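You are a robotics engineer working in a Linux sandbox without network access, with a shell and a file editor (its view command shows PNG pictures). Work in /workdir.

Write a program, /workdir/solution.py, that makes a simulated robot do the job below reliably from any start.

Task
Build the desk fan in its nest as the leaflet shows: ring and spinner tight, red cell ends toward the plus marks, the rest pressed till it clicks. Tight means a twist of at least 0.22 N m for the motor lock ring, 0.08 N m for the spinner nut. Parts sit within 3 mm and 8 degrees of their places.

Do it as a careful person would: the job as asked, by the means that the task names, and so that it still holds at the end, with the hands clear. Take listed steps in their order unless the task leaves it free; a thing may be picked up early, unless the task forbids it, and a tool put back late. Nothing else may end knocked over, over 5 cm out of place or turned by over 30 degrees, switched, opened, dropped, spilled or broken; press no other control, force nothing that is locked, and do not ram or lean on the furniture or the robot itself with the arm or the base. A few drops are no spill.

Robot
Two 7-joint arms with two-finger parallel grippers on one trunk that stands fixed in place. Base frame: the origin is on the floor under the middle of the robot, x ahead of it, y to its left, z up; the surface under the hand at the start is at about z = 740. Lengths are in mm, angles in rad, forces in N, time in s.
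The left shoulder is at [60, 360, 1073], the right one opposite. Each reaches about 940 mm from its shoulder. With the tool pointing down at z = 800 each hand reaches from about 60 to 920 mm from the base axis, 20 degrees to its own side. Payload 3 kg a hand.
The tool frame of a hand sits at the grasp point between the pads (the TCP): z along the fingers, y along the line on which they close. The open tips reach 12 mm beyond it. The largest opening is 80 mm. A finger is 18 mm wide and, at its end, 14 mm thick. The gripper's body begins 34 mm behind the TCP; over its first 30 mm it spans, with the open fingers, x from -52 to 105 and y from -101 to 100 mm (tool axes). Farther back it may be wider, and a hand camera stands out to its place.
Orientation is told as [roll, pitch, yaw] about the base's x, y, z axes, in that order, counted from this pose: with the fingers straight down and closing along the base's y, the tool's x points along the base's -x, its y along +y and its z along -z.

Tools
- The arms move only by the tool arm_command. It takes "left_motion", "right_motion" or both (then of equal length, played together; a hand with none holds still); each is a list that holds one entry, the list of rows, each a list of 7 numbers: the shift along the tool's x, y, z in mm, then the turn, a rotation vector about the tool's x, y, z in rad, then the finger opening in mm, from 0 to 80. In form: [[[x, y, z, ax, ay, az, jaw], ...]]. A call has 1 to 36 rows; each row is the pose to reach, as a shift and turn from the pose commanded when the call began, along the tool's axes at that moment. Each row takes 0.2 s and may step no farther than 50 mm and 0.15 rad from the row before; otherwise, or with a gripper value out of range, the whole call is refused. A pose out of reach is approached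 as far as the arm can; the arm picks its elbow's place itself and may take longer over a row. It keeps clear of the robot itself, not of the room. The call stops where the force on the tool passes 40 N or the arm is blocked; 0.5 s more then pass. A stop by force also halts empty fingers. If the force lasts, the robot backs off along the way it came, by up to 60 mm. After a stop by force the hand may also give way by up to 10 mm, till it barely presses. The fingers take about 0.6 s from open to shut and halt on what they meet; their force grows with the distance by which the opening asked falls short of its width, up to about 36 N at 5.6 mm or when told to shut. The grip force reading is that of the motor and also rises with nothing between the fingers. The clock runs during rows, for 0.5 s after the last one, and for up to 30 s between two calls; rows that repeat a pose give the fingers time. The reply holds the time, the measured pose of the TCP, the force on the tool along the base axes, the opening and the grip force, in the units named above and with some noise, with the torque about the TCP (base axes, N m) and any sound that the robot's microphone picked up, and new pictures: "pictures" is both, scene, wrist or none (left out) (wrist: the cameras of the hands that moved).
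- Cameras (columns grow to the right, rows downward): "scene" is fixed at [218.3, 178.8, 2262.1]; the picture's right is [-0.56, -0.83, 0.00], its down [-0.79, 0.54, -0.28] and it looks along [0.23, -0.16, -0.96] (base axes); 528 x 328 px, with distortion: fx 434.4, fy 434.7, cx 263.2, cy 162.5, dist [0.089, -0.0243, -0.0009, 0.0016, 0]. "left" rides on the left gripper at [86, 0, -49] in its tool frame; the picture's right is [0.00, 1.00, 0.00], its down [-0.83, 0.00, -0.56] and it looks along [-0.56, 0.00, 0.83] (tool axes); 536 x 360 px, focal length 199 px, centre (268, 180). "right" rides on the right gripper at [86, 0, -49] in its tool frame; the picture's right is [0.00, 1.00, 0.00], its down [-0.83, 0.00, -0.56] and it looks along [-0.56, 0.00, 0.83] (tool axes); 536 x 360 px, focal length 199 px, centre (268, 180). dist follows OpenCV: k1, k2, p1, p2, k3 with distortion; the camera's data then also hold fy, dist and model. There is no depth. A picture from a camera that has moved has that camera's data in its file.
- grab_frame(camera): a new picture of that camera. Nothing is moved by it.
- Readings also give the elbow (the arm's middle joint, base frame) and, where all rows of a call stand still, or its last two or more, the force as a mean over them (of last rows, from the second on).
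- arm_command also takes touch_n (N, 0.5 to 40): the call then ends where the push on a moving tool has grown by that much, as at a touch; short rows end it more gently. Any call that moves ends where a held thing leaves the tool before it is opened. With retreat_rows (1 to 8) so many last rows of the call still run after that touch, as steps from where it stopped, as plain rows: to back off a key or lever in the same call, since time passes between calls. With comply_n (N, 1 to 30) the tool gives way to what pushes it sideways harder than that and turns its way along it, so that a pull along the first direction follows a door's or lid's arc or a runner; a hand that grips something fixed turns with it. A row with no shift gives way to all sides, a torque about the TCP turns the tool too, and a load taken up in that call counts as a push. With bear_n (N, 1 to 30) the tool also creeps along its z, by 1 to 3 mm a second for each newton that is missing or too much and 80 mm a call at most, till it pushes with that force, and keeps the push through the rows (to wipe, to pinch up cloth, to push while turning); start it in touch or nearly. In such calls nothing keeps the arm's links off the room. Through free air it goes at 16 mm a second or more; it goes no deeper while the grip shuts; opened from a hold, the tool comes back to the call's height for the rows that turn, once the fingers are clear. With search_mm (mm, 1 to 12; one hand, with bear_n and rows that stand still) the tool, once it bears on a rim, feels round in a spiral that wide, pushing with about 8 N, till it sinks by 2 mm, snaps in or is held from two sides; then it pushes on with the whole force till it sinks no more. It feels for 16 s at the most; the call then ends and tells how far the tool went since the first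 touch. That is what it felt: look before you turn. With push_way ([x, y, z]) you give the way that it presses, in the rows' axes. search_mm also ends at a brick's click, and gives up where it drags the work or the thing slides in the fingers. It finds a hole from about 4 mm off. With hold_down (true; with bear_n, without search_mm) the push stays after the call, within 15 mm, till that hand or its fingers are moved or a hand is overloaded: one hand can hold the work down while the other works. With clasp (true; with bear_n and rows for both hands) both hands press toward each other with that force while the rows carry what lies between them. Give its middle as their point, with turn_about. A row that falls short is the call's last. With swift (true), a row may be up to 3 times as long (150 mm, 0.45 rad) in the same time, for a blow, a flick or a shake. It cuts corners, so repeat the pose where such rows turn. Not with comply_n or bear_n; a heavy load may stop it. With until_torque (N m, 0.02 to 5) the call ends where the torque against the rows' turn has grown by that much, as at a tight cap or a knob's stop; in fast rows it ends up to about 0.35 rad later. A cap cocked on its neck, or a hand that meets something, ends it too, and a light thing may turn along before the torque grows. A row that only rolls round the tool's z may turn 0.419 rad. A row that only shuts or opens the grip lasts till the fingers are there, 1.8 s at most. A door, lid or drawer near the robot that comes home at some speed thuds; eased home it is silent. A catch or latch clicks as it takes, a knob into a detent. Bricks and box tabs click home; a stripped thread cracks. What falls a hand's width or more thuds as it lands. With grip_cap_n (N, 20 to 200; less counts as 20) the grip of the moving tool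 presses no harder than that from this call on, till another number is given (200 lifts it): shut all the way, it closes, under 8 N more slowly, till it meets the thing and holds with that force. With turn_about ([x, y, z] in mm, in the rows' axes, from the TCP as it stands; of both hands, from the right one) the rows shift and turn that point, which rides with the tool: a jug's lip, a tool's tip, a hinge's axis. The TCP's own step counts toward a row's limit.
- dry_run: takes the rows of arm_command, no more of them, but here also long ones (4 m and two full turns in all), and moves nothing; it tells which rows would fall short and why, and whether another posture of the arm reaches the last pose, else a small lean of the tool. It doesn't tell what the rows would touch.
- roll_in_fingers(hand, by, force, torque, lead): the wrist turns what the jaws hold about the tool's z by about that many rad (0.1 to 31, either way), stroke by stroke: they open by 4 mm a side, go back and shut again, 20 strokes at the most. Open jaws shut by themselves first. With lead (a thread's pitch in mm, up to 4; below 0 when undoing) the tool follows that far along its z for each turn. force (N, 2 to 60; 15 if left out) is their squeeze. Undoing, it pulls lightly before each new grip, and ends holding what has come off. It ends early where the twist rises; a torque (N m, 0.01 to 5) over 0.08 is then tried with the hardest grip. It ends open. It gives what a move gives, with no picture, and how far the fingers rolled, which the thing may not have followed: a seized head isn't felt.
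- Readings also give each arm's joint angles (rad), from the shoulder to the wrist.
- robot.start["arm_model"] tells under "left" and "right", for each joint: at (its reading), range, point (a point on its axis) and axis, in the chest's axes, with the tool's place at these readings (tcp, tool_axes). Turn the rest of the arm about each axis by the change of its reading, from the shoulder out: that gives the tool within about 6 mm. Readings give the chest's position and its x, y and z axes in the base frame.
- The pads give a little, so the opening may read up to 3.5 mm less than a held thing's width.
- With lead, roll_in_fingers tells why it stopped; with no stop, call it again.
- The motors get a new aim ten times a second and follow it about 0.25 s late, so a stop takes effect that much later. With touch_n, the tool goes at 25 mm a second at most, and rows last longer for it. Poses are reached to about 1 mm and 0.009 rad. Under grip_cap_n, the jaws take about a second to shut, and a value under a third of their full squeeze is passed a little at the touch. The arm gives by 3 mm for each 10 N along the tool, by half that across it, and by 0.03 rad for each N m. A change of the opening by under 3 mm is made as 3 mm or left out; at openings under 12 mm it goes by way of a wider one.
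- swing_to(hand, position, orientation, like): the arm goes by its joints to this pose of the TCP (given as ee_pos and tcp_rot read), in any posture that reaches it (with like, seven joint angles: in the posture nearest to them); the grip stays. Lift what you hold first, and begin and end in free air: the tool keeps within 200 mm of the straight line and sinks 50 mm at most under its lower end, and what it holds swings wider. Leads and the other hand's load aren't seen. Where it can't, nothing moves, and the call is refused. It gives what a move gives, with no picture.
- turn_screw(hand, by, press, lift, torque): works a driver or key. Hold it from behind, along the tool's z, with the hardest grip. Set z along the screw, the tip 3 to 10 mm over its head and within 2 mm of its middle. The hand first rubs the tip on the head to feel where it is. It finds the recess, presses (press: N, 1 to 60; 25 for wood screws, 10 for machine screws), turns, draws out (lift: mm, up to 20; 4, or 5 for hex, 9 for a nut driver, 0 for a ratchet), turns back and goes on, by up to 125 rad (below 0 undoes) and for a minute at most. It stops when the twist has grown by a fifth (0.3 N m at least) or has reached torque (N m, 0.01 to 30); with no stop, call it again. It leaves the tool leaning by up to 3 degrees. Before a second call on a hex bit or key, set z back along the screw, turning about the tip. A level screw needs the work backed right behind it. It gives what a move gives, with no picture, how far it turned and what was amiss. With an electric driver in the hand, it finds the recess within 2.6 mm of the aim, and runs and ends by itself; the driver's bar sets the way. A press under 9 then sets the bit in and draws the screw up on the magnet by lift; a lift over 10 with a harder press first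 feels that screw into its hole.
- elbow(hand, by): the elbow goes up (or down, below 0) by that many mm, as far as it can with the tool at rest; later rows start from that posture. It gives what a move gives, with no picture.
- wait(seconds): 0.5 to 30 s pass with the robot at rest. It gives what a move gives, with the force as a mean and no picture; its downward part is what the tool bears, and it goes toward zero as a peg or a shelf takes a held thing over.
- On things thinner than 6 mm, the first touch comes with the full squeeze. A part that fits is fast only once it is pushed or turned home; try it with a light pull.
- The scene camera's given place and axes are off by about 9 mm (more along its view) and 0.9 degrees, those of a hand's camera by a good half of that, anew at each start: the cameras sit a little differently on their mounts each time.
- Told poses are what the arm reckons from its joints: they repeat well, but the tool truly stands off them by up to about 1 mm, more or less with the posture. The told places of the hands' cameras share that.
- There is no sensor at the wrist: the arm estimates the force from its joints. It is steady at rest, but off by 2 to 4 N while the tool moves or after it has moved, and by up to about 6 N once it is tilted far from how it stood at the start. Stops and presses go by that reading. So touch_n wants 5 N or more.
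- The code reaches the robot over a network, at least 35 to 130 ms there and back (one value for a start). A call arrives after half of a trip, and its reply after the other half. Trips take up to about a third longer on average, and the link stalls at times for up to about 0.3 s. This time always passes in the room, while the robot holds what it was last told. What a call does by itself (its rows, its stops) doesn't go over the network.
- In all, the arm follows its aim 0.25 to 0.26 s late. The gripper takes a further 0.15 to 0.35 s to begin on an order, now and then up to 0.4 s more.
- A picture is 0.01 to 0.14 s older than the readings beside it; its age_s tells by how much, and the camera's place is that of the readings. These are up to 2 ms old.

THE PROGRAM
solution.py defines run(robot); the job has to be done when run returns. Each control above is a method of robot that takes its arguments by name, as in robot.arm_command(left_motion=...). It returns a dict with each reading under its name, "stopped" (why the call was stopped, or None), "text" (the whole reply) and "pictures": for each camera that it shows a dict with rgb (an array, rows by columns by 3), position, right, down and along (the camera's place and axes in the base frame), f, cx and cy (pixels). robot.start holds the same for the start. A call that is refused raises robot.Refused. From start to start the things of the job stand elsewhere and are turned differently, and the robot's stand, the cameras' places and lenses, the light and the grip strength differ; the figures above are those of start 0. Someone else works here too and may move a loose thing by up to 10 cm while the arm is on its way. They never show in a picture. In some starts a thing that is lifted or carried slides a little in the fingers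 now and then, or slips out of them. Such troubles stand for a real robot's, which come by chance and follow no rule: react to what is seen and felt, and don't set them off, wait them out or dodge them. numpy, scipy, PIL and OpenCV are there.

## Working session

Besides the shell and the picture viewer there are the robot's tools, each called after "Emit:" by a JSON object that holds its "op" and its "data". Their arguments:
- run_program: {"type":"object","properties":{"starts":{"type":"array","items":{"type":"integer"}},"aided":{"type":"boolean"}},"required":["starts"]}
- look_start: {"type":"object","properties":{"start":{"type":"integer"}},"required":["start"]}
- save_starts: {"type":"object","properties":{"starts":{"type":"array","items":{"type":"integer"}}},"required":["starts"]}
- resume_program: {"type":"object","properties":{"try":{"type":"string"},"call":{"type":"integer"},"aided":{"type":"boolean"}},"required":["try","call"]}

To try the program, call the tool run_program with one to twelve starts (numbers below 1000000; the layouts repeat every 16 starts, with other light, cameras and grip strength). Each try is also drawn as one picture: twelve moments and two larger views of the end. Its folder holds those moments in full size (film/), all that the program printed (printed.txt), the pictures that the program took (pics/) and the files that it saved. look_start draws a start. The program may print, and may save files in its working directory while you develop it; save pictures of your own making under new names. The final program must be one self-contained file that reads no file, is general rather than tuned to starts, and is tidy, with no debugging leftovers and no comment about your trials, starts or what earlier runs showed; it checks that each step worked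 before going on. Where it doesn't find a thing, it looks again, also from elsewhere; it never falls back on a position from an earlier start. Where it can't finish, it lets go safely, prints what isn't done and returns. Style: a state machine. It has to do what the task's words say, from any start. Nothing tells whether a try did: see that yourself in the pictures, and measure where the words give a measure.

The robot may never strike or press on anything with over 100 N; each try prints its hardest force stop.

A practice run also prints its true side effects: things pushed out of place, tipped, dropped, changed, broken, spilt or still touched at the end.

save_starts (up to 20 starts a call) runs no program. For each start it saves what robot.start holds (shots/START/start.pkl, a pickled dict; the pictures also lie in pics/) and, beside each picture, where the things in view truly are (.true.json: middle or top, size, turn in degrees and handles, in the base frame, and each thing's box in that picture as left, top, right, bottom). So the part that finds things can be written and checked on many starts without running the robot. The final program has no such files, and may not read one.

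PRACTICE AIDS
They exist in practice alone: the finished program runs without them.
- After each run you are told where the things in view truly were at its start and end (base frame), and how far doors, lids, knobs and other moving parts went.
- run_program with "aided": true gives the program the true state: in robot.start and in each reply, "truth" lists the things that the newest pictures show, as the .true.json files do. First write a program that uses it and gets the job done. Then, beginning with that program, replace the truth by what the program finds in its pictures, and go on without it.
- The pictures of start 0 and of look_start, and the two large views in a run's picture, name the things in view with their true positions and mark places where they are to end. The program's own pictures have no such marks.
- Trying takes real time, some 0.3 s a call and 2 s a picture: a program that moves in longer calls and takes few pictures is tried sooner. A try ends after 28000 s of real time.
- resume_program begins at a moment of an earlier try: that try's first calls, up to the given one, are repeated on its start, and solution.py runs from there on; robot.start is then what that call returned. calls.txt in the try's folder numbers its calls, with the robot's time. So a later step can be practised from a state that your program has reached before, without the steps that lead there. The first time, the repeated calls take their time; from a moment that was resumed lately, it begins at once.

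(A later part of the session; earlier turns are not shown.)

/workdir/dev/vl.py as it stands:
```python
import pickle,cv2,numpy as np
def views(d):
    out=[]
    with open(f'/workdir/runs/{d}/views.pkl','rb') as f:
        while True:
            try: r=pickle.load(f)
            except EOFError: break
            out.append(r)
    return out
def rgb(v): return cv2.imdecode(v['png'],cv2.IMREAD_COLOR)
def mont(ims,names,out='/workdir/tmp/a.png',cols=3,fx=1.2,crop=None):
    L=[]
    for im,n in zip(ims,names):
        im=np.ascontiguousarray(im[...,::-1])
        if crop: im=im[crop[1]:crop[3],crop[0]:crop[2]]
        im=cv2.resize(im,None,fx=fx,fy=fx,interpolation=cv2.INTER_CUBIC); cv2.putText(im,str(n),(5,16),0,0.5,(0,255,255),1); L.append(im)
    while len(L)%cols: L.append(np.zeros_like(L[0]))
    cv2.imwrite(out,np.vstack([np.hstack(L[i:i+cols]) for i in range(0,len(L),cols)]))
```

```bash
cd /workdir; cat src/p6_view.py src/p7_find.py src/p8_table.py
```

```text
# ---------------------------------------------------------------------------------------------
# Pictures
# ---------------------------------------------------------------------------------------------

def sample(image, pixels):
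    """The image's values at these pixels; beyond its border they repeat."""
    flat = np.asarray(pixels, np.float32).reshape(-1, pixels.shape[-2], 2)
    values = cv2.remap(image, flat, None, cv2.INTER_LINEAR, borderMode=cv2.BORDER_REPLICATE)
    return values.reshape(pixels.shape[:-1] + image.shape[2:])


def blur(image, sigma):
    return cv2.GaussianBlur(image, (0, 0), sigma)


def summit(values, index):
    """Where, to a fraction of a step, a row of values peaks beside this index."""
    if not 0 < index < len(values) - 1:
        return float(index)
    before, top, after = values[index - 1:index + 2]
    return index + float(np.clip(0.5 * (before - after) / min(before - 2 * top + after, -1e-9), -0.5, 0.5))


class View:
    """A picture from a hand's camera."""

    def __init__(self, arm):
        picture = arm.link.reply["pictures"][arm.side]
        self.arm, self.tool, self.opening = arm, arm.pose, arm.opening
        self.rgb = picture["rgb"].astype(np.float32)
        self.focal, self.centre = picture["f"], np.array([picture["cx"], picture["cy"]])
        axes = np.column_stack([picture[name] for name in ("right", "down", "along")])
        self.told = Pose(np.array(picture["position"], float), Rotation.from_matrix(axes).as_matrix())
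        self.open = self.unmasked()
        self.masks = {}

    @property
    def camera(self):
        return self.told.then(self.arm.mount)

    def project(self, points, camera=None):
        local = (camera or self.camera).local(points)
        return self.centre + self.focal * local[..., :2] / np.maximum(local[..., 2:], 1)

    def cast(self, pixels, z):
        """The points at this height that the pixels show."""
        camera = self.camera
        rays = np.insert((np.asarray(pixels) - self.centre) / self.focal, 2, 1, axis=-1) @ camera.rot.T
        return camera.pos + rays * (z - camera.pos[2]) / np.minimum(rays[..., 2:], -1e-3)

    def unmasked(self):
        """The pixels that the hand's own fingers leave free."""
        mask = np.zeros(self.rgb.shape[:2], np.uint8)
        mask[2:-10, 2:-2] = 1
        for piece, side in product(FINGER_PIECES, (1, -1)):
            corners = self.project(self.tool.point((piece + [0, self.opening / 2, 0]) * [1, side, 1]))
            cv2.fillConvexPoly(mask, cv2.convexHull(np.clip(corners, -2000, 2000).astype(np.int32)), 0)
        return mask

    def shows(self, pixels):
        column, row = np.moveaxis(np.rint(np.clip(pixels, 0, np.array(self.open.shape[::-1]) - 1)).astype(int), -1, 0)
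        return self.open[row, column] > 0

    @cached_property
    def tones(self):
        """Each pixel in the terms of Colour."""
        smooth = blur(self.rgb, 0.7) / self.arm.white
        logs = np.log(smooth + 4)
        red, blue = logs[..., 0] - logs[..., 1], logs[..., 2] - logs[..., 1]
        table = smooth[(red < -0.35) & (blue < -0.14) & (self.open > 0), 1]
        return red, blue, smooth.max(axis=2) / (np.median(table) if len(table) > 500 else 85)

    def mask(self, colours):
        """1 for the pixels that have one of these colours."""
        if colours not in self.masks:
            self.masks[colours] = np.any([
                np.all([(low <= tone) & (tone < high) for tone, (low, high) in zip(self.tones, colour.value)], axis=0)
                for colour in colours], axis=0).astype(np.float32)
        return self.masks[colours]

    def field(self, patch):
        """An image that is higher by about 1 inside the patch than outside."""
        return self.mask(patch.colours) if patch.colours else 4 * self.channels["dark"]

    @cached_property
    def channels(self):
        """Redness, yellowness and darkness, for finding the fan's marks."""
        red, green, blue = np.log(np.moveaxis(self.rgb, -1, 0) + 12)
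        return {"red": red - green, "yellow": (red + green) / 2 - blue, "dark": -(red + green) / 2}


FINGER_PIECES = (np.vstack([lattice((-10, 10), (0, 16), 13), lattice((-10, 10), (0, 19), -12)]),
                 np.vstack([lattice((-11, 11), (7, 19), -8), lattice((-13, 13), (12, 31), -24),
                            lattice((-14, 14), (10, 31), -40)]))


# ---------------------------------------------------------------------------------------------
# The fan's marks
# ---------------------------------------------------------------------------------------------

@dataclass(frozen=True)
class Mark:
    """Paint or metal that lies flat in the fan's body."""
    point: tuple
    channel: str
    bars: tuple             # the half sizes of the rectangles that it is made of, and their offset in y

    def template(self, grain, reach=9):
        x, y = np.mgrid[-reach:reach + grain / 2:grain, -reach:reach + grain / 2:grain]
        cover = [np.clip((a - abs(x)) / grain + 0.5, 0, 1) * np.clip((b - abs(y - at)) / grain + 0.5, 0, 1)
                 for a, b, at in self.bars]
        return blur(np.max(cover, axis=0).astype(np.float32), 0.6 / grain)


PLUS_MARKS = tuple(Mark((FOOT, y, 8.8), "red", ((5.5, 1.2, 0), (1.2, 5.5, 0))) for y in (-73, 45))
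MINUS_MARKS = tuple(Mark((FOOT, y, 8.8), "dark", ((5.5, 1.2, 0),)) for y in (-45, 73))
PADS = Mark((0, 0, 8.8), "yellow", ((2.5, 2, -6), (2.5, 2, 6)))
MARKS = (*PLUS_MARKS, *MINUS_MARKS, PADS)


def spot_mark(view, fan, mark, within):
    """The pixel at which a mark shows within so many mm of its place, and how well it matches."""
    grain, reach = 0.4, 9.2
    steps = np.arange(-round((reach + within) / grain), round((reach + within) / grain) + 1) * grain
    pixels = view.project(fan.point(mark.point + lattice(steps, steps, 0)))
    flat = sample(view.channels[mark.channel], pixels.reshape(len(steps), len(steps), 2))
    match = cv2.matchTemplate(flat, mark.template(grain, reach), cv2.TM_CCOEFF_NORMED)
    row, column = np.unravel_index(match.argmax(), match.shape)
    shift = np.array([summit(match[:, column], row), summit(match[row], column)]) - (len(match) - 1) / 2
    found = mark.point + np.r_[shift * grain, 0]
    whole = view.shows(view.project(fan.point(found + lattice((-7, 0, 7), (-7, 0, 7), 0)))).all()
    return view.project(fan.point(found)), match.max() * whole


def find_fan(view):
    """The body's rough pose, from two plus marks that have their minus marks beside them, or None."""
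    first, second = (np.array(mark.point) for mark in PLUS_MARKS)
    red = blur(view.channels["red"], 1.3) - blur(view.channels["red"], 4)
    pale = blur(view.rgb.min(axis=2), 5) > 1.6 * np.median(view.rgb.min(axis=2))
    peaks = (red == ndimage.maximum_filter(red, 9)) & (red > 0.03) & pale & (view.open > 0)
    best, best_match = None, 0.5
    for a, b in permutations(view.cast(np.argwhere(peaks)[:, ::-1], TABLE + first[2]), 2):
        if abs(apart(a, b) - apart(first, second)) < 8 and apart(a, view.camera.pos) < 300:
            rot = spin(np.arctan2(a[0] - b[0], b[1] - a[1]))
            fan = Pose((a + b - rot @ (first + second)) / 2, rot)
            match = min(spot_mark(view, fan, mark, 3)[1] for mark in PLUS_MARKS + MINUS_MARKS)
            if match > best_match:
                best, best_match = fan, match
    return best


def measure_marks(views, fan, marks, within, calibrate=False):
    """The body's pose from its marks, or None; it may also find how the camera sits on its mount."""
    sightings = [(view, mark, pixel) for view, mark in product(views, marks)
                 for pixel, match in [spot_mark(view, fan, mark, within)] if match > 0.7]
    if len(sightings) < (8 if calibrate else 2):
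        return None
    arm = views[0].arm

    def unpack(values):
        mount = Pose(values[3:6], Rotation.from_rotvec(values[6:] / 500).as_matrix()) if calibrate else arm.mount
        return Pose(fan.pos + [values[0], values[1], 0], spin(values[2] / 200) @ fan.rot), mount

    def misses(values):
        body, mount = unpack(values)
        gaps = [view.project(body.point(mark.point), view.told.then(mount)) - pixel for view, mark, pixel in sightings]
        return np.r_[np.ravel(gaps), values / (40 if calibrate else 3)]

    result = least_squares(misses, np.zeros(9 if calibrate else 3), loss="soft_l1", f_scale=0.5)
    if np.median(abs(result.fun)) > 1.0:
        return None
    body, arm.mount = unpack(result.x)
    return body


def white_of(views, fan):
    """The tint in which a camera shows the grey nest plate."""
    shades = []
    for view in views:
        pixels = view.project(fan.point(lattice(np.arange(-84, 50, 6), (-108, -100, -92, 92, 100, 108), 6)))
        shades += list(sample(view.rgb, pixels)[view.shows(pixels)])
    shades = np.array([shade for shade in shades if shade.max() < 245]) + 1
    return np.median(shades / shades[:, 1:2], axis=0).astype(np.float32)



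# ---------------------------------------------------------------------------------------------
# Finding parts
# ---------------------------------------------------------------------------------------------

def in_front(view, corners, near=30.0):
    """The corners of a convex shape, cut off where it comes too near the camera's plane."""
    depths = view.camera.local(corners)[:, 2] - near
    far = depths >= 0
    share = (depths[far, None] / (depths[far, None] - depths[~far]))[..., None]
    cuts = corners[far, None] * (1 - share) + corners[~far] * share
    return np.vstack([corners[far], cuts.reshape(-1, 3)])


def outline(view, patch, pose):
    """Points along a patch's outline, their pixels and outward normals, as far as the view shows them."""
    corners = pose.point(patch.corners)
    sight = view.camera.pos - corners.mean(axis=0)
    turned_away = patch.facing is not None and pose.rot @ patch.facing @ sight < 0.3 * np.linalg.norm(sight)
    corners = in_front(view, corners)
    if turned_away or len(corners) < 3:
        return np.zeros((0, 3)), np.zeros((0, 2)), np.zeros((0, 2))
    pixels = view.project(corners)
    hull = cv2.convexHull(pixels.astype(np.float32), returnPoints=False).ravel()
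    hull = np.r_[hull, hull[0]]
    sides = np.diff(pixels[hull], axis=0)
    lengths = np.linalg.norm(sides, axis=1) + 1e-9
    ends = np.r_[0, np.cumsum(lengths)]
    count = int(np.clip(ends[-1] / 2.5, 10, 160))
    stops = (np.arange(count) + 0.5) * ends[-1] / count
    side = np.searchsorted(ends, stops) - 1
    share = ((stops - ends[side]) / lengths[side])[:, None]
    points = corners[hull[side]] * (1 - share) + corners[hull[side + 1]] * share
    normals = sides[side, ::-1] * [1, -1] / lengths[side, None]
    pixels = view.project(points)
    shown = view.shows(pixels + 2 * normals) & view.shows(pixels - 2 * normals)
    return points[shown], pixels[shown], normals[shown]


def likeness(views, kind, pose):
    """For each patch in view, from 0 to 1, how well the pictures agree with it."""
    scores = []
    for patch in kind.looks:
        edges, fills = [], []
        for view in views:
            _, pixels, normals = outline(view, patch, pose)
            if len(pixels):
                field = view.field(patch)
                middle = view.project(pose.point(patch.corners.mean(axis=0)))
                size = np.linalg.norm(pixels - middle, axis=1, keepdims=True)
                inside = sample(field, pixels - np.minimum(0.6 * size, 2.0) * normals)
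                outside = sample(field, pixels + np.clip(0.13 * size, 2.5, 4.0) * normals)
                edges += list(np.clip(inside - outside, 0, 1) if patch.edged else np.ones(len(pixels)))
                within = np.vstack([middle + share * (pixels - middle) for share in (0.45, 0.75)])
                fills += list(sample(field, within)[view.shows(within)])
        if len(edges) >= 6:
            scores.append(np.mean(edges) * (np.mean(fills) if patch.filled and fills else 1))
        else:
            scores.append(np.nan)
    return np.array(scores)


def edge_offsets(view, patch, pixels, normals, within):
    """How far along each normal the patch's edge is seen, and whether it is."""
    steps = np.arange(-within - 2.0, within + 2.1, 0.5)
    rays = pixels[:, None] + steps[:, None] * normals[:, None]
    shades, field = sample(view.rgb, rays), sample(view.field(patch), rays)
    slope = np.linalg.norm(shades[:, 5:-3] - shades[:, 3:-5], axis=2)
    inside, outside = field[:, :-8], field[:, 8:]
    agrees = np.clip(inside - (0.4 if patch.colours and within < 5 else 1) * outside, 0, 1) * view.shows(rays[:, 4:-4])
    best = np.argmax(np.sqrt(slope) * agrees * np.exp(-(steps[4:-4] / within) ** 2 / 2), axis=1)
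    offsets = np.array([summit(row, index) for row, index in zip(slope, best)]) / 2 - within
    return offsets, agrees[np.arange(len(best)), best] > 0.5


def snugness(views, part):
    """From 0 to 1, how much of a part's outline lies right on an edge."""
    key, hits = part.kind.looks[0], [0.0]
    for view in views:
        _, pixels, normals = outline(view, key, part.pose)
        if len(pixels):
            offsets, seen = edge_offsets(view, key, pixels, normals, 4)
            hits += list(seen * np.exp(-offsets ** 2))
    return float(np.mean(hits))


def align(views, kind, pose, ways=np.eye(3)[:2], axes=UP[None]):
    """The pose, shifted along `ways` and turned about `axes`, that lays the outlines on the edges seen."""
    for within in (7, 4, 2.5, 2.5):
        rates, offsets = [], []
        for view, patch in product(views, [patch for patch in kind.looks if patch.edged]):
            points, pixels, normals = outline(view, patch, pose)
            if len(points):
                offset, seen = edge_offsets(view, patch, pixels, normals, within)
                motions = [*ways, *(np.cross(axis, points - pose.pos) / 50 for axis in axes)]
                rate = [((view.project(points + motion) - pixels) * normals).sum(axis=1) for motion in motions]
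                rates += list(np.transpose(rate)[seen])
                offsets += list(offset[seen])
        if len(offsets) < 6:
            break
        rates, offsets, change = np.array(rates), np.array(offsets), np.zeros(len(ways) + len(axes))
        for scale in (within, within / 2, 0.7, 0.7):
            weighted = rates.T / (1 + ((offsets - rates @ change) / scale) ** 2)
            change = np.linalg.solve(weighted @ rates + 0.1 * np.eye(len(change)), weighted @ offsets)
        pose = pose.turned(change[len(ways):] @ axes / 50, pose.pos)
        pose = Pose(pose.pos + change[:len(ways)] @ ways, pose.rot)
    return pose


def swung(view, kind, pose):
    """The pose of a long part that may have swung about the line between the pads, or None."""
    axes = view.tool.rot.T
    poses = [pose.turned(angle * axes[1], view.tool.pos) for angle in np.arange(-0.24, 0.24, 0.012)]
    pose = align([view], kind, max(poses, key=lambda pose: np.nansum(likeness([view], kind, pose))), axes, axes[1:])
    return pose if all(likeness([view], kind, pose) > 0.4) else None


def measure_by_part(views, fan, step):
    """The body's pose from a part that sits in it, or None; a cell has play along its length."""
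    place = place_of(step, fan)
    pose = align(views, step.kind, place, place.rot.T[1:2] if step.kind is CELL else np.eye(3)[:2])
    return Pose(fan.pos + pose.pos - place.pos, fan.rot) if likeness(views, step.kind, pose)[0] > 0.4 else None


def overhead(views, field, points):
    """A field of the pictures as it would be seen from above at these points; steep views count most."""
    total, weight = np.zeros((2, *points.shape[:2]), np.float32)
    for view in views:
        pixels = view.project(points)
        sight = view.camera.pos - points
        steep = (sight[..., 2] ** 2 / (sight ** 2).sum(axis=2)) ** 3 * view.shows(pixels)
        total += steep * sample(field(view), pixels)
        weight += steep
    return total / (weight + 1e-4)


def stencil(corners):
    """Two filters: the mean inside this outline, and the mean in a band round it."""
    size = int(np.linalg.norm(corners[:, :2], axis=1).max() / CELL_SIZE) + 6
    blob = np.zeros((2 * size + 1, 2 * size + 1), np.uint8)
    cv2.fillConvexPoly(blob, cv2.convexHull(np.rint(corners[:, 1::-1] / CELL_SIZE + size).astype(np.int32)), 1)
    gap = ndimage.distance_transform_edt(blob == 0)
    band = (gap > 1.5) & (gap < 4)
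    return np.float32(blob / blob.sum()), np.float32(band / band.sum())


def candidates(views, kind, grid, ground, allowed):
    """Points of a grid at which a part of this kind may stand, with bare ground round it."""
    key = kind.looks[0]
    flat = overhead(views, lambda view: view.field(key), grid + key.corners[:, 2].mean() * UP)
    answers = []
    for yaw in np.arange(16) * PI / 16 if abs(kind.half[0] - kind.half[1]) > 5 else [0]:
        blob, band = stencil(key.corners @ spin(yaw).T)
        answers.append(cv2.filter2D(flat, -1, blob - band) * np.minimum(2 * cv2.filter2D(ground, -1, band), 1))
    answer = blur(np.max(answers, axis=0), 0.8)
    peaks = (answer == ndimage.maximum_filter(answer, 9)) & (answer > 0.2) & allowed
    return grid[peaks][np.argsort(-answer[peaks])[:10]]


def examine(views, kind, point):
    """The part of this kind that best fits the pictures near a point."""
    views = [view for view in views if len(outline(view, kind.looks[0], Pose(point, np.eye(3)))[0]) >= 6]
    views = sorted(views, key=lambda view: np.linalg.norm(view.camera.pos - point))[:3]
    poses = [Pose(point, spin(yaw)) for yaw in np.arange(0, kind.symmetry or 0.1, PI / 18)]
    pose = max(poses, key=lambda pose: np.nansum(likeness(views[:2], kind, pose)))
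    pose = align(views, kind, pose, axes=UP[None] * (kind.symmetry > 0))
    scores = likeness(views, kind, pose)
    faces = np.array([not patch.edged for patch in kind.looks[1:]], bool)
    key = scores[0] * np.nanprod(scores[1:][faces])
    return Part(kind, pose, float(key - 0.25 + np.nansum(scores[1:][~faces] - 0.25)) if key > 0.35 else 0.0)


def inspect(views, kinds, near):
    """The part that close pictures show about this point, or None."""
    starts = near + np.array([(0, 0, 0), (5, 0, 0), (-5, 0, 0), (0, 5, 0), (0, -5, 0)])
    part = max((examine(views, kind, start) for kind in kinds for start in starts), key=lambda part: part.evidence)
    return part if part.evidence > 0.1 else None


def find_parts(views, kinds, grid, allowed=True):
    """The parts that the pictures show on a grid; of two that would overlap, the likelier counts."""
    ground = overhead(views, lambda view: view.mask((GREEN,)), grid)
    guesses = [examine(views, kind, point)
               for kind in kinds for point in candidates(views, kind, grid, ground, allowed)]
    parts = []
    for guess in sorted(guesses, key=lambda part: -part.evidence):
        if guess.evidence > 0.25 and not any(part.covers(guess.pose.pos, 5) or guess.covers(part.pose.pos, 5)
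                                          for part in parts):
            parts.append(guess)
    return parts


# ---------------------------------------------------------------------------------------------
# The table
# ---------------------------------------------------------------------------------------------

FLAT_THING, CARTON, LEAFLET, LEAFLET_SLOPE = 14.0, 118.0, 270.0, 1.45


def bare_cells(views):
    """The map's cells in which some picture shows the table's own top."""
    bare = np.zeros(MAP_SHAPE, bool)
    for view in views:
        pixels = view.project(GRID)
        bare |= (sample(view.mask((GREEN,)), pixels) > 0.5) & view.shows(pixels)
    return bare


def table_top(bare):
    """The rectangle round the largest bare stretch."""
    labels, count = ndimage.label(ndimage.binary_opening(bare, iterations=3))
    if not count:
        raise Setback("the table is not to be seen")
    largest = np.argwhere(labels == 1 + np.bincount(labels.ravel())[1:].argmax())
    corners = cv2.boxPoints(cv2.minAreaRect(largest[:, ::-1].astype(np.int32)))
    return cv2.fillConvexPoly(np.zeros(MAP_SHAPE, np.uint8), corners.astype(np.int32), 1) > 0


def large_things(views, unknown):
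    """The height of each cell under the things at the table's back: a brown carton and the leaning leaflet."""
    labels, _ = ndimage.label(ndimage.binary_opening(unknown, iterations=7))
    large = (labels > 0) & (np.bincount(labels.ravel())[labels] * CELL_SIZE ** 2 > 12000)
    large = ndimage.maximum_filter(ndimage.binary_dilation(large, iterations=7, mask=unknown), 5)
    brown = blur(overhead(views, lambda view: view.mask((GOLD, ORANGE)), GRID) * large, 8) > 0.15
    ramp = np.minimum(5 + LEAFLET_SLOPE * CELL_SIZE * np.cumsum(large, axis=0), LEAFLET)
    return large * np.where(brown, CARTON, ramp)


def map_table(views, fan, done, kinds):
    """The loose parts, the clutter, and the cells on which a part may be set down."""
    def clear_of(parts, margin):
        gaps = Terrain(Clutter(), fan, done, parts).gaps(GRID[::2, ::2].reshape(-1, 3)).min(axis=1)
        return (gaps > margin).reshape(GRID[::2, ::2].shape[:2]).repeat(2, axis=0).repeat(2, axis=1)

    bare = bare_cells(views)
    top = table_top(bare)
    inner = ndimage.binary_erosion(top, iterations=3)
    parts = find_parts(views, [kind for kind in kinds if kind.radius > 55], GRID, inner & clear_of([], 2))
    heights = large_things(views, inner & ~bare & clear_of(parts, 15))
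    parts += find_parts(views, [kind for kind in kinds if kind.radius <= 55], GRID,
                        inner & clear_of(parts, 2) & (heights == 0))
    flat = ndimage.binary_opening(inner & ~bare & clear_of(parts, 12), iterations=4)
    return parts, Clutter(np.maximum(heights, FLAT_THING * flat)), ndimage.binary_erosion(top, iterations=16)
```

```bash
cd /workdir; cat src/p9_job.py; cat dev/trace.py; cat dev/off.py; cat tmp/t_fall.py
```

```text
# ---------------------------------------------------------------------------------------------
# The job
# ---------------------------------------------------------------------------------------------

class State(Enum):
    LOCATE = auto()         # find the fan's body
    CALIBRATE = auto()      # find how each hand's camera sits, from the body's marks
    SURVEY = auto()         # map the table
    CHOOSE = auto()         # plan the next part's grip
    MEASURE = auto()        # see where the body now stands in its nest
    APPROACH = auto()       # see the part from close by
    PICK = auto()
    CARRY = auto()
    SET_DOWN = auto()       # put it on the table, for another grip
    INSERT = auto()
    SCREW = auto()
    PRESS = auto()          # press it home and feel that it is there
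    TAKE_OUT = auto()       # bring a part that has stuck back to the table
    RECOVER = auto()
    FINISH = auto()


OVERVIEW = 290.0            # the hand passes over the leaflet at this height
MOST_SETBACKS = 6           # in one step
CALIBRATION_LOOKS = (       # wrist turn, pitch, distance beyond the foot's middle, height
    (0.0, 0.0, 70, 150), (0.0, 0.0, -20, 75), (1.1, 0.0, 20, 110), (2.2, 0.0, -10, 75), (2.2, 0.0, 60, 140),
    (-1.1, 0.0, 20, 110), (-2.2, 0.0, 60, 140), (-2.2, 0.0, -10, 75))
PROBES = (np.zeros(3), *(reach * heading(2 * PI * (index + reach) / count)
                         for reach, count in ((1.2, 6), (2.3, 10)) for index in range(count)))


class Job:
    def __init__(self, robot):
        self.link = Link(robot)
        self.arms = [Arm(self.link, side) for side in ("left", "right")]
        self.fans = {}          # the body's pose, as each arm reckons it
        self.calibrated = False
        self.parts, self.clutter, self.table = [], Clutter(), None
        self.done = []
        self.plan = None
        self.hold = None        # the held part's pose in the tool's frame
        self.resume = None      # the state that goes on with a part that was left in its place
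        self.high = 0.0         # how far over its seat that part was last felt
        self.measurer = None    # the arm that has seen the body since it was last touched
        self.dropped = set()    # the names of parts that may have fallen over
        self.doubted = []       # places where a close look did not bear out the survey
        self.surveys = self.setbacks = 0

    @property
    def step(self):
        return STEPS[len(self.done)]

    @property
    def fan(self):
        return self.fans[self.arms[0]]

    def run(self):
        state = State.LOCATE
        while state is not State.FINISH:
            try:
                state = getattr(self, state.name.lower())()
            except Setback as setback:
                print(f"{self.step.kind.name}: {setback}")
                self.setbacks += 1
                state = State.RECOVER if self.setbacks <= MOST_SETBACKS + 2 else State.FINISH
        self.finish()

    # Looking

    def use(self, arm):
        for other in self.arms:
            if other is not arm:
                other.park()
        return arm

    def terrain(self, without=None):
        return Terrain(self.clutter, self.fan, self.done, [part for part in self.parts if part is not without])

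    def kinds(self, names):
        return [kind for kind in KINDS if kind.name in names and (not kind.fallen or kind.name in self.dropped)]

    def look(self, arm, target, yaw, pitch, ahead, height):
        """A picture, if one can be had, with the TCP `height` over the target and up to `ahead` beyond it."""
        terrain = self.terrain()
        for beyond in np.arange(ahead, -120, -10):
            tool = tool_at(target + beyond * heading(yaw) + height * UP, yaw, pitch)
            if arm.strain(tool) + terrain.crowding(tool, 80) < 4:
                arm.travel(tool, 80, terrain, look=True)
                return [View(arm)]
        return []

    def locate(self):
        for arm, (x, y) in product(self.arms, ((540, 80), (640, 240), (450, -60))):
            self.use(arm).move(tool_at([x, y * arm.sign, TABLE + OVERVIEW], 0.0, 0.3), jaw=80, look=True)
            fan = find_fan(View(arm))
            if fan:
                self.fans = dict.fromkeys(self.arms, fan)
                return State.CALIBRATE
        raise Setback("the fan's body is nowhere to be seen")

    def calibrate(self):
        for arm in self.arms:
            self.use(arm)
            fan, views = self.fan, []
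            foot = fan.point([FOOT, 0, 0])
            for turn, *stance in CALIBRATION_LOOKS:
                views += self.look(arm, foot, arm.easy_yaw(foot) + turn, *stance)
            views += self.look(arm, fan.pos, fan.yaw, 0.45, 30, 120)
            for marks, within in ((PLUS_MARKS, 20), (MARKS, 4), (MARKS, 2)):
                fan = measure_marks(views, fan, marks, within, calibrate=True)
                if fan is None:
                    raise Setback(f"the {arm.side} camera does not show the body's marks")
            self.fans[arm], arm.white = fan, white_of(views, fan)
        self.calibrated = True
        return State.SURVEY

    def survey(self):
        shift = 60 * min(self.surveys, 1) * heading(2.4 * self.surveys)
        self.surveys += 1
        views = []
        for arm in sorted(self.arms, key=lambda arm: arm.parked):
            self.use(arm).rise(TABLE + OVERVIEW - 70)
            for x, y in ((-200, 120), (0, 120), (0, 400), (-200, 400)):
                views += self.look(arm, self.fan.pos + shift + [x, y * arm.sign, 0], 0.0, 0.3, 0, OVERVIEW)
        names = {step.kind.name for step in STEPS[len(self.done):]} | {HOLDER.name}
        self.parts, self.clutter, self.table = map_table(views, self.fan, self.done, self.kinds(names))
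        return State.CHOOSE

    def measure(self):
        """The body has some play in its nest, so it is seen afresh, from the yaw of the step."""
        plan = self.plan
        arm, fan = plan.arm, self.fans[plan.arm]
        foot, yaw = fan.point([FOOT, 0, 0]), tool_yaw(plan.moved_to(plan.goal))
        filled = [step.place[1] for step in self.done if step.kind is CELL]
        marks = [mark for mark in PLUS_MARKS + MINUS_MARKS if all(abs(mark.point[1] - y) > 33 for y in filled)]
        if marks:
            seen = (measure_marks(self.look(arm, foot, yaw, 0.0, 20, 120), fan, marks, 3)
                    or measure_marks(self.look(arm, foot, arm.easy_yaw(foot), 0.0, 60, 140), fan, marks, 12))
        else:
            seen = measure_by_part(self.look(arm, foot, yaw, 0.0, 65, 85), fan, self.done[-1])
        if seen is None:
            raise Setback("the fan's body is not where it was")
        shift = seen.then(fan.inverse())
        self.fans = {other: shift.then(pose) for other, pose in self.fans.items()}
        plan.goal, self.measurer = shift.then(plan.goal), arm
        return State.APPROACH

    def approach(self):
        plan = self.plan
        arm, part = plan.arm, plan.part
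        was, kind = part.pose, part.kind
        terrain = self.terrain()
        height = max(kind.tall + 32, terrain.highest(was.pos, was.pos, 60) + 25)
        views = self.look(arm, was.pos, tool_yaw(plan.tool), tool_pitch(plan.tool), 60, height + 10)
        arm.travel(plan.tool.raised(TABLE + height - plan.tool.pos[2]), 80, terrain, look=True)
        found = inspect(views + [View(arm)], self.kinds({kind.name}), was.pos)
        if found is None:
            self.doubted.append(was.pos)
            raise Setback("it is not where it was seen")
        turn = wrap(found.pose.yaw - was.yaw, kind.symmetry) if kind.symmetry else 0.0
        if found.kind is not kind or abs(turn) > 0.2:
            part.kind, part.pose = found.kind, found.pose
            return State.CHOOSE
        pose = Pose(found.pose.pos, spin(turn) @ was.rot)
        plan.tool, part.pose = pose.then(was.inverse().then(plan.tool)), pose
        return State.PICK if self.terrain(without=part).crowding(plan.tool, plan.jaw) < np.inf else State.CHOOSE

    # Planning

    def choose(self):
        step = self.step
        parts = [part for part in self.parts if part.kind.name == step.kind.name]
        if not parts:
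            raise Setback("it is nowhere to be seen")
        parts.sort(key=lambda part: (any(apart(part.pose.pos, spot) < 8 for spot in self.doubted), -part.evidence))
        wanted = sum(other.kind is step.kind for other in STEPS[len(self.done):])
        place = self.fan.point([*step.place, 0])
        for part in sorted(parts[:wanted], key=lambda part: apart(part.pose.pos, place)):
            self.plan = best_plan(self.arms, part, step, self.fans, self.terrain(without=part), self.table)
            if self.plan:
                arm = self.use(self.plan.arm)
                return State.MEASURE if self.plan.final and arm is not self.measurer else State.APPROACH
        raise Setback("no hand can take it")

    # Handling

    def descend(self, tool):
        """Brings the open fingers down round the part."""
        for above in (5, 0):
            if self.plan.arm.move(tool.raised(above), stride=5, touch=12):
                raise Setback("the fingers met something on their way down")

    def grasp(self):
        arm = self.plan.arm
        arm.grip(0)
        if abs(arm.opening + 1 - self.plan.grip.width) > 2.5:
            raise Setback(f"the fingers shut to {arm.opening:.0f} mm, not on the part")

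    def pick(self):
        plan = self.plan
        arm, part, grip = plan.arm, plan.part, plan.grip
        arm.move(plan.tool.raised(part.kind.tall - grip.tip + 6), plan.jaw, stride=20)
        self.descend(plan.tool)
        self.grasp()
        # The pads have drawn the part to their middle, and squared it if it has flat sides.
        tool = arm.pose
        along = heading(tool_yaw(tool))
        turn = 0 if grip.flats is None else wrap(tool_yaw(tool) - part.pose.yaw - grip.flats, PI)
        pose = part.pose.turned(turn * UP, tool.pos)
        part.pose = Pose(at_height(tool.pos + along * (along @ (pose.pos - tool.pos)), pose.pos[2]), pose.rot)
        plan.tool, self.hold = tool, tool.inverse().then(part.pose)
        return State.CARRY

    def lower(self, height, **how):
        """Brings the held part this far over its goal."""
        return self.plan.arm.move(self.plan.goal.raised(height).then(self.hold.inverse()), **how)

    def height(self):
        """How far the held part is over its goal."""
        return self.plan.arm.pose.point(self.hold.pos)[2] - self.plan.goal.pos[2]

    def held_pose(self):
        """The held part's pose, as the latest picture shows it."""
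        arm = self.plan.arm
        pose = swung(View(arm), self.plan.part.kind, arm.pose.then(self.hold))
        if pose is None:
            raise Setback("it has slid in the fingers")
        return pose

    def carry(self):
        plan = self.plan
        arm, part = plan.arm, plan.part
        start = arm.pose.point(self.hold.pos)
        terrain = self.terrain(without=part)
        hand = arm.pose.point(HAND_BODY)[:, 2].min() - start[2]
        clear = max(terrain.highest(start, plan.goal.pos, part.kind.radius + 25) + 12,
                    terrain.highest(start, plan.goal.pos, 125) + 18 - hand, start[2] - TABLE + 15, 50)
        arm.lift(TABLE + clear - start[2], stride=20)
        self.lower(TABLE + clear - plan.goal.pos[2], stride=35)
        return State.INSERT if plan.final else State.SET_DOWN

    def let_go(self, wider):
        arm, self.hold = self.plan.arm, None
        arm.grip(self.plan.grip.width + wider)
        arm.lift(max(30, self.plan.part.kind.tall - self.plan.grip.tip + 10), stride=12)

    def set_down(self):
        self.lower(14, stride=15)
        self.lower(-3, stride=2.5, touch=6)
        self.let_go(min(16, self.plan.jaw - self.plan.grip.width))
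        self.plan.part.pose = self.plan.goal
        return State.CHOOSE

    def insert(self):
        """Lowers the part into its place; where it rests on the rim, it is lifted and tried a little aside."""
        plan, step = self.plan, self.step
        arm, place, rim = plan.arm, plan.goal, step.rim - step.seat
        self.link.clicks, self.measurer, self.resume = 0, None, State.PRESS
        plan.goal = Pose(place.pos - step.shy * self.fan.rot[:, 0], place.rot)
        self.lower(rim + 16, stride=15, look=step.swings)
        if step.swings:
            self.hold = arm.pose.inverse().then(self.held_pose())
        for offset in PROBES:
            plan.goal = Pose(place.pos + offset, place.rot)
            if self.lower(rim + 3, stride=4, touch=9):
                raise Setback("it meets something above its place")
            if not step.thread:
                self.lower(7 if step.kind is CELL else 0, stride=2.5, touch=7)
            arm.bear(min(step.push, 8), rows=10 if step.thread else 6, look=step.swings)
            if step.swings and self.held_pose().pos[2] - place.pos[2] > rim - 5:
                raise Setback("it has caught on something and swung in the fingers")
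            if self.height() > rim + 2.5:
                raise Setback("it meets something above its place")
            if self.height() < rim - 1.3 and step.thread:
                return State.SCREW
            if self.height() < rim - 1.3 and step.push > 8:
                arm.bear(step.push, rows=8)
            if self.height() < rim - 2.5 or self.link.clicks > 0:
                home = self.height() < 1.5
                self.let_go(LET_GO)
                return self.accomplish() if home and self.link.clicks > 0 else State.PRESS
            self.lower(rim + 3, stride=5)
        raise Setback("it does not go into its place")

    def reach_round(self):
        """Brings the open fingers back to the part that was left in its place."""
        plan = self.plan
        tool = plan.moved_to(plan.goal).raised(self.high)
        plan.arm.travel(tool.raised(40), plan.grip.width + LET_GO, self.terrain(without=plan.part))
        self.descend(tool)

    def roll(self, by, **options):
        """Turns the part on its thread, and tells whether that ended before the whole angle."""
        plan = self.plan
        arm, (lead, _, squeeze) = plan.arm, self.step.thread
        if self.hold is None:
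            arm.move(Pose(arm.pos, plan.moved_to(plan.goal).rot))
        self.hold = None
        stopped = arm.call("roll_in_fingers", hand=arm.side, by=by, force=squeeze, lead=lead if by > 0 else -lead,
                           **options)
        arm.jaw = 0 if stopped and by < 0 else plan.grip.width + 13
        if stopped and by > 0 and "twist" not in stopped:
            raise Setback(stopped)
        return bool(stopped)

    def screw(self):
        """The part counts as tight when the twist has been reached twice."""
        step, stops = self.step, 0
        if self.hold is None:
            self.reach_round()
        self.resume, self.high = State.SCREW, (step.rim - step.seat) / 2
        for _ in range(10):
            stops += self.roll(3 * PI, torque=step.thread[1])
            if stops == 2:
                break
        self.plan.arm.lift(30, stride=12)
        return State.PRESS if stops == 2 else State.TAKE_OUT

    def press(self):
        """The fingertips feel for the part's top, and press harder while it is too high or has not clicked."""
        plan, step = self.plan, self.step
        arm, fan = plan.arm, self.fans[plan.arm]
        terrain = self.terrain(without=plan.part)
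        for side in (1, -1, 1):
            spot = fan.point([step.place[0], step.place[1] + side * step.beside, step.seat + step.kind.tall])
            tool = pressing_pose(arm, spot, (tool_yaw(arm.aim), fan.yaw), terrain)
            arm.travel(tool.raised(step.rim - step.seat + 8 if step.straddle else 22), step.straddle, terrain)
            arm.move(tool.raised(9), stride=7, touch=9)
            for force, rows in ((8, 10), (step.press, 8)):
                arm.bear(force, rows)
                high = arm.pos[2] - tool.pos[2]
                home = abs(high) < 2.2 and (self.link.clicks > 0 or not step.click)
                if home or not -2.2 < high < step.rim - step.seat - 1.5:
                    break
            arm.lift(30, stride=12)
            if home:
                return self.accomplish()
            if high <= -2.2:
                self.resume = None
                raise Setback("it is not in its place")
        if high >= 2.2:
            self.high = 3 if step.swings else high
            return State.TAKE_OUT
        print(f"{step.kind.name}: pressed home, but no click was heard")
        return self.accomplish()

    def accomplish(self):
        self.parts.remove(self.plan.part)
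        self.done.append(self.step)
        self.plan, self.resume, self.setbacks = None, None, 0
        return State.FINISH if len(self.done) == len(STEPS) else State.CHOOSE

    # Setbacks and the end

    def take_out(self):
        plan = self.plan
        self.reach_round()
        if self.step.thread and not any(self.roll(-3 * PI) for _ in range(8)):
            raise Setback("it does not come off its thread")
        self.grasp()
        self.hold = plan.tool.inverse().then(plan.part.pose)
        raise Setback("it has stuck, and is taken out again")

    def recover(self):
        """What is still held goes back to where it was taken, and both arms go to free air."""
        plan = self.plan
        if self.hold is not None and plan.arm.opening > plan.grip.width - 4:
            plan.goal, plan.final, self.resume = plan.part.pose, False, None
            self.carry()
            self.set_down()
        elif self.hold is not None:
            self.dropped.add(plan.part.kind.name)
        self.hold = None
        for arm in self.arms:
            arm.withdraw()
        if self.setbacks > MOST_SETBACKS:
            return State.FINISH
        return self.resume or (State.SURVEY if self.calibrated else State.LOCATE)

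    def finish(self):
        for arm in self.arms:
            try:
                if self.hold is not None and arm is self.plan.arm:
                    arm.bear(5, rows=24)
                arm.withdraw()
                arm.park()
            except Setback as setback:
                print(setback)
        missing = [step.kind.name for step in STEPS[len(self.done):]]
        print("Not done: " + ", ".join(missing) if missing else "The fan is built.")


def run(robot):
    Job(robot).run()


import sys, time, traceback, pickle
_call=Link.call
def call(self,control,**a):
    try: return _call(self,control,**a)
    finally:
        r=self.reply; h=a.get('hand') or ('left' if 'left_motion' in a else 'right')
        o={k:v for k,v in a.items() if not k.endswith('_motion') and k not in('hand','push_way','like','position','orientation')}
        n=len(a[h+'_motion'][0]) if h+'_motion' in a else 0
        extra=[l for l in r['text'].split('\n') if not l.startswith(('left_','right_','chest','clock','stops so','truth')) and 'joints allow' not in l and 'picture' not in l]
        JOB.ncall+=1
        with open('trace.txt','a') as f:
            print(f"{JOB.ncall} {JOB.tag()} {h[0]} t={r['clock']} n={n} {o or ''} p={r[h+'_ee_pos']} r={r[h+'_tcp_rot']} F={r[h+'_ft_force']} Tz={r[h+'_torque'][2]} w={r[h+'_grip_width']} q3={r[h+'_joint angles'][2]}"
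                  +(f" H={JOB.height():.1f}" if JOB.hold is not None and JOB.plan else ''),' | '.join(extra)[:400],file=f)
Link.call=call
_vinit=View.__init__
def vinit(s,arm):
    _vinit(s,arm); r=arm.link.reply
    rec={k:v for k,v in r.items() if k not in('pictures','text')}; pic=dict(r['pictures'][arm.side]); rgb=pic.pop('rgb')
    rec.update(pic=pic,hand=arm.side,tag=JOB.tag(),png=cv2.imencode('.png',rgb)[1],hold=None if JOB.hold is None else (JOB.hold.pos,JOB.hold.rot),ndone=len(JOB.done),ncall=JOB.ncall,
               fan=(JOB.fans[arm].pos,JOB.fans[arm].rot) if JOB.fans else None,part=JOB.plan and (JOB.plan.part.pose.pos,JOB.plan.part.pose.rot))
    with open('views.pkl','ab') as f: pickle.dump(rec,f)
View.__init__=vinit
_pp=pressing_pose
def pressing_pose(*a):
    t=_pp(*a); JOB.note('press at',np.round(t.pos,1),f'yaw {tool_yaw(t):.2f} pitch {tool_pitch(t):.2f}'); return t
MOST_SETBACKS=2
class DevJob(Job):
    ncall=0; state='start'
    def tag(s): return f"{s.state}:{s.step.kind.name.replace(' ','_') if len(s.done)<len(STEPS) else 'end'}"
    def note(s,*a):
        with open('trace.txt','a') as f: print('#',*a,file=f)
def _wrapstate(name):
    f=getattr(Job,name)
    def g(s):
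        s.state=name; t=time.process_time()
        try: r=f(s)
        except Setback as e: s.note('SETBACK',name,e); raise
        if name=='choose' and r is not State.FINISH:
            p=s.plan; s.note('plan',p.arm.side,'final' if p.final else 'RELAY',np.round(p.tool.pos),p.grip.width,p.jaw,f'yaw {tool_yaw(p.tool):.2f} pitch {tool_pitch(p.tool):.2f} ->',np.round(p.goal.pos),f'yaw {tool_yaw(p.moved_to(p.goal)):.2f} cost {p.cost:.1f} cpu {time.process_time()-t:.1f}')
        if name=='calibrate':
            cal={}
            for a in s.arms:
                cal[a.side]=(a.mount.pos,a.mount.rot); cal['fan'+a.side]=(s.fans[a].pos,s.fans[a].rot); cal['white'+a.side]=a.white
                s.note('cal',a.side,np.round(s.fans[a].pos,2),round(s.fans[a].yaw,4),np.round(a.mount.pos,1))
            pickle.dump(cal,open('cal.pkl','wb'))
        if name=='measure': a=s.plan.arm; s.note('fan',a.side,np.round(s.fans[a].pos[:2],2),round(s.fans[a].yaw,4),'goal',np.round(s.plan.goal.pos[:2],2))
        if name=='survey': s.note('survey',[(p.kind.name[-6:],p.kind.fallen,*map(int,p.pose.pos[:2]),round(p.evidence,2)) for p in s.parts],f'cpu {time.process_time()-t:.1f}')
        return r
    setattr(DevJob,name,g)
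for st in State: _wrapstate(st.name.lower())
def run(robot):
    global JOB
    JOB=DevJob(robot)
    try: JOB.run()
    except Exception: print(traceback.format_exc()[-900:])
    print('clock',JOB.link.reply['clock'],'calls',JOB.ncall)
"""offline harness"""
import sys,glob,os,pickle,time; sys.path.insert(0,'/workdir/dev')
from vl import views as _views, rgb as _rgb, mont
import types
def load(*files):
    m=types.ModuleType('S'); sys.modules['S']=m
    exec(compile(''.join(open('/workdir/src/'+f+'.py').read() for f in files),'S','exec'),m.__dict__); return m
S=load(*[os.path.basename(f)[:-3] for f in sorted(glob.glob('/workdir/src/p*.py')) if 'job' not in f])
np=S.np; cv2=S.cv2
class FakeLink: pass
def arms_for(d):
    l=FakeLink(); l.reply=pickle.load(open('/workdir/shots/0/start.pkl','rb'))
    A={h:S.Arm(l,h) for h in('left','right')}
    f=f'/workdir/runs/{d}/cal.pkl'; cal=pickle.load(open(f,'rb')) if os.path.exists(f) else {}
    for h,a in A.items(): a.mount=S.Pose(*cal[h]) if h in cal else S.Pose(np.zeros(3),np.eye(3))
    for h,a in A.items(): a.white=cal.get('white'+h,np.ones(3,np.float32))
    return A
def mk(rec,A):
    a=A[rec['hand']]; a.link.reply=dict(rec,pictures={rec['hand']:dict(rec['pic'],rgb=_rgb(rec))})
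    v=S.View(a); v.tag=rec['tag']; v.truth=rec.get('truth',[]); v.rec=rec; return v
def run_views(d,pick=lambda i,r:True):
    A=arms_for(d); return A,[mk(r,A) for i,r in enumerate(_views(d)) if pick(i,r)]
RUNS=[os.path.basename(os.path.dirname(f)) for f in sorted(glob.glob('/workdir/runs/*/views.pkl'))]

PAL=dict(MINT=(180,255,200),BLACK=(0,0,0),GREEN=(0,90,0),TEAL=(0,255,230),SKY=(130,190,255),BLUE=(0,0,255),PINK=(255,140,200),RED=(255,0,0),ORANGE=(255,140,0),GOLD=(255,255,0),DARK=(70,70,70),PALE=(255,255,255))
def labels(v):
    im=np.zeros(v.rgb.shape,np.uint8); im[:]=(120,0,120)
    for c in S.Colour: im[v.mask((c,))>0]=PAL[c.name]
    im[v.open==0]//=2
    return im
def true_pose(t):
    R=S.spin(np.radians(t['yaw'])); z=t['foot_top_z'][0]
    return S.Pose(np.array([t['centre'][0],t['centre'][1],740. if abs(z-740)<1.5 else z])-(R@[3.5,0.3,0] if 'propeller' in t['name'] else 0),R)
KIND={k.name:k for k in S.KINDS if not k.fallen}
def overlay(v,kind,pose,half=None,size=330):
    p=pose.point([0,0,kind.tall/2]); c=v.project(p); half=half or max(max(kind.half)*1.35,kind.tall*0.6)+3
    s=half*199/max(v.camera.local(p)[2],30); k=size/2/s
    im=cv2.warpAffine(v.rgb.astype(np.uint8),np.array([[1/k,0,c[0]-s],[0,1/k,c[1]-s]]),(size,size),flags=cv2.INTER_CUBIC|cv2.WARP_INVERSE_MAP)
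    im=(255*(im/255.)**0.75).astype(np.uint8)
    for patch in kind.looks:
        _,px,n=S.outline(v,patch,pose)
        for q in px: cv2.circle(im,tuple(np.rint((q-c+s)*k*8).astype(int)),8,(255,255,0) if patch.colours else (255,0,0),-1,cv2.LINE_AA,3)
    return im

_ARMS={}
def close_pairs(name=None):
    for d,n,t,r0,r1 in pickle.load(open('/workdir/tmp/close.pkl','rb')):
        if name and n!=name: continue
        A=_ARMS.setdefault(d,None) or arms_for(d); _ARMS[d]=A
        yield d,n,true_pose(t),[mk(r0,A),mk(r1,A)]
import sys; sys.path.insert(0,'dev')
from off import *
only=sys.argv[1:]
def cases():
  for d in RUNS:
    if not d.startswith('013'): continue
    A,V=run_views(d,lambda i,r:r['tag'].startswith(('dropped',)))
    groups={}
    for v in V: groups.setdefault(v.tag,[]).append(v)
    for tag,vs in groups.items():
        name=tag.split(':')[1].replace('_',' ')
        if len(vs)<2: continue
        vs=vs[-2:]
        ts=[t for t in vs[-1].truth if t['name']==name]
        if not ts: continue
        t=min(ts,key=lambda t:S.apart(t['centre'],vs[-1].tool.pos))
        if S.apart(t['centre'],vs[-1].tool.pos)>40 or t['tilt']<20: continue
        yield d,name,np.array([*t['centre'][:2],740.]),t['tilt'],vs
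  for d,n,tp,vs in close_pairs(): yield d,n,tp.pos,0,vs
M={}
for d,name,near,tilt,vs in cases():
    ks=[k for k in S.KINDS if k.name==name]
    if len(ks)<2 or only and not any(o in name for o in only): continue
    def best(k):
        if tilt==90 and 'motor' in name and 'ring' not in name: P=[S.examine(vs,k,near+16*S.heading(a)) for a in np.arange(8)*np.pi/4]
        else: P=[S.examine(vs,k,near+[2,-1,0]+o) for o in ([0,0,0],[-5,0,0],[0,5,0])]
        return max(P,key=lambda p:p.evidence+2*S.snugness(vs,p)*(p.evidence>0))
    P=[best(k) for k in ks]; ev=np.array([p.evidence for p in P]); sn=np.array([S.snugness(vs,p) for p in P])
    sc=ev+2*sn*(ev>0); right=np.array([k.fallen==round(tilt/90) for k in ks]); m=sc[right].max()-sc[~right].max()
    M.setdefault((name,tilt),[]).append(m)
    if tilt>20 or m<0.3: print(d[4:],name,tilt,np.round(ev,2),np.round(sn,2),round(m,2),'' if m>0 else 'WRONG',flush=True)
for k,m in M.items(): print(k,len(m),np.round(sorted(m)[:4],2))
```

```bash
cd /workdir; tail -75 runs/013_start9/solution.py; ls runs | tail -30
```

```text
            print(f"{JOB.ncall} {JOB.tag()} {h[0]} t={r['clock']} n={n} {o or ''} p={r[h+'_ee_pos']} r={r[h+'_tcp_rot']} F={r[h+'_ft_force']} Tz={r[h+'_torque'][2]} w={r[h+'_grip_width']} q3={r[h+'_joint angles'][2]}"
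                  +(f" H={JOB.height():.1f}" if JOB.hold is not None and JOB.plan else ''),' | '.join(extra)[:300],file=f)
Link.call=call
class DevJob(Job):
    ncall=0; state='start'
    def tag(s): return f"{s.state}:{s.step.kind.name.replace(' ','_') if len(s.done)<len(STEPS) else 'end'}"
    def note(s,*a):
        with open('trace.txt','a') as f: print('#',*a,file=f)
def _wrapstate(name):
    f=getattr(Job,name)
    def g(s):
        s.state=name; t=time.process_time(); r=f(s)
        if name=='choose' and r is State.APPROACH:
            p=s.plan; s.note('plan',p.arm.side,'final' if p.final else 'RELAY',np.round(p.tool.pos),p.grip.width,p.jaw,f'yaw {tool_yaw(p.tool):.2f} pitch {tool_pitch(p.tool):.2f} ->',np.round(p.goal.pos),f'yaw {tool_yaw(p.moved_to(p.goal)):.2f} cost {p.cost:.1f} cpu {time.process_time()-t:.1f}')
        return r
    setattr(DevJob,name,g)
for st in State: _wrapstate(st.name.lower())
def run(robot):
    global JOB
    JOB=DevJob(robot)
    try: JOB.run()
    except Exception: print(traceback.format_exc()[-900:])
    print('clock',JOB.link.reply['clock'],'calls',JOB.ncall)
def run(robot):
    global JOB
    JOB=J=DevJob(robot); n=int(os.getcwd().split('start')[-1]); rng=np.random.default_rng(n)
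    J.tag=lambda: J.state+':'+J.what
    J.what='x'
    try:
        J.survey(); J.calibrate()
        L,R=J.arms
        if n==2:
            J.state='hand'
            L.park(); R.park()
            L.move(tool_at([560,170,1040],-PI/2,-0.75))
            for yaw in (0,PI/2,PI/4,2.6):
                R.move(tool_at([560,-110,960],yaw)); o=J.link.reply
                L.move(L.aim,look=True); J.sight.view(L)
            L.park(); R.park()
        for kind in KINDS:
            J.what=kind.name.replace(' ','_')
            try:
                part=[p for p in J.parts if p.kind is kind][0]
                ps=picks(J.arms,part,J.terrain(without=part),False)
                if not ps: continue
                J.plan=plan=ps[0]; plan.goal=part.pose; arm=J.use(plan.arm)
                if J.approach() is not State.PICK: continue
                J.pick(); J.state='drop'
                if n%2==0:
                    d=heading(rng.uniform(0,6.28))*rng.choice([0,25])
                    arm.lift(rng.uniform(45,95),stride=20)
                    a=arm.aim; arm.jaw=plan.grip.width+8; J.hold=None
                    try: arm.play([Pose(a.pos+d*k*0.5+UP*10*k,a.rot) for k in range(1,6)])
                    except Setback: pass
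                else:
                    arm.lift(100,stride=20); a=arm.aim
                    arm.move(tool_at(a.pos,tool_yaw(a),1.35)); arm.lift(-25)
                    J.hold=None; arm.grip(plan.grip.width+12); arm.lift(60); arm.move(tool_at(arm.aim.pos,tool_yaw(a)))
                arm.rise(TRAVEL); J.state='dropped'
                t=tool_at(at_height(part.pose.pos,TRAVEL)+40*heading(tool_yaw(a)),tool_yaw(a))
                if arm.strain(t)+J.terrain().crowding(t,80)==np.inf: t=arm.aim
                arm.move(t,jaw=80,look=True); v=J.sight.view(arm)
                c=[t for t in v['truth'] if t['name']==kind.name and apart(t['centre'],part.pose.pos)<130]
                if c:
                    t=min(c,key=lambda t:apart(t['centre'],part.pose.pos)); print(kind.name[-6:],t['tilt'],round(apart(t['centre'],part.pose.pos)),end='; ')
                    part.pose=Pose(at_height(t['centre'],TABLE),spin(np.radians(t['yaw'])))
                    for ahead,h in((60,75),(0,65)):
                        J.look(arm,part.pose.pos,tool_yaw(a),0,ahead,h+(30 if kind in(GUARD,MOTOR,PROPELLER,COVER) else 0))
                else: print(kind.name,'gone',end='; ')
            except Setback as e:
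                print(kind.name,e,end='; '); J.hold=None; arm.grip(min(80,arm.opening+20)); arm.rise(TRAVEL)
        J.what='after'
        import io,contextlib
        with contextlib.redirect_stdout(io.StringIO()): J.survey()
    except Exception: print(traceback.format_exc()[-600:])
012_start8
013_start10
013_start12
013_start13
013_start14
013_start15
013_start2
013_start4
013_start6
013_start7
013_start9
014_start14
014_start7
015_start11
015_start14
015_start5
015_start7
016_start14
016_start19
016_start22
016_start29
017_start14
018_start14
018_start16
018_start17
018_start18
018_start20
018_start21
018_start22
018_start23
```

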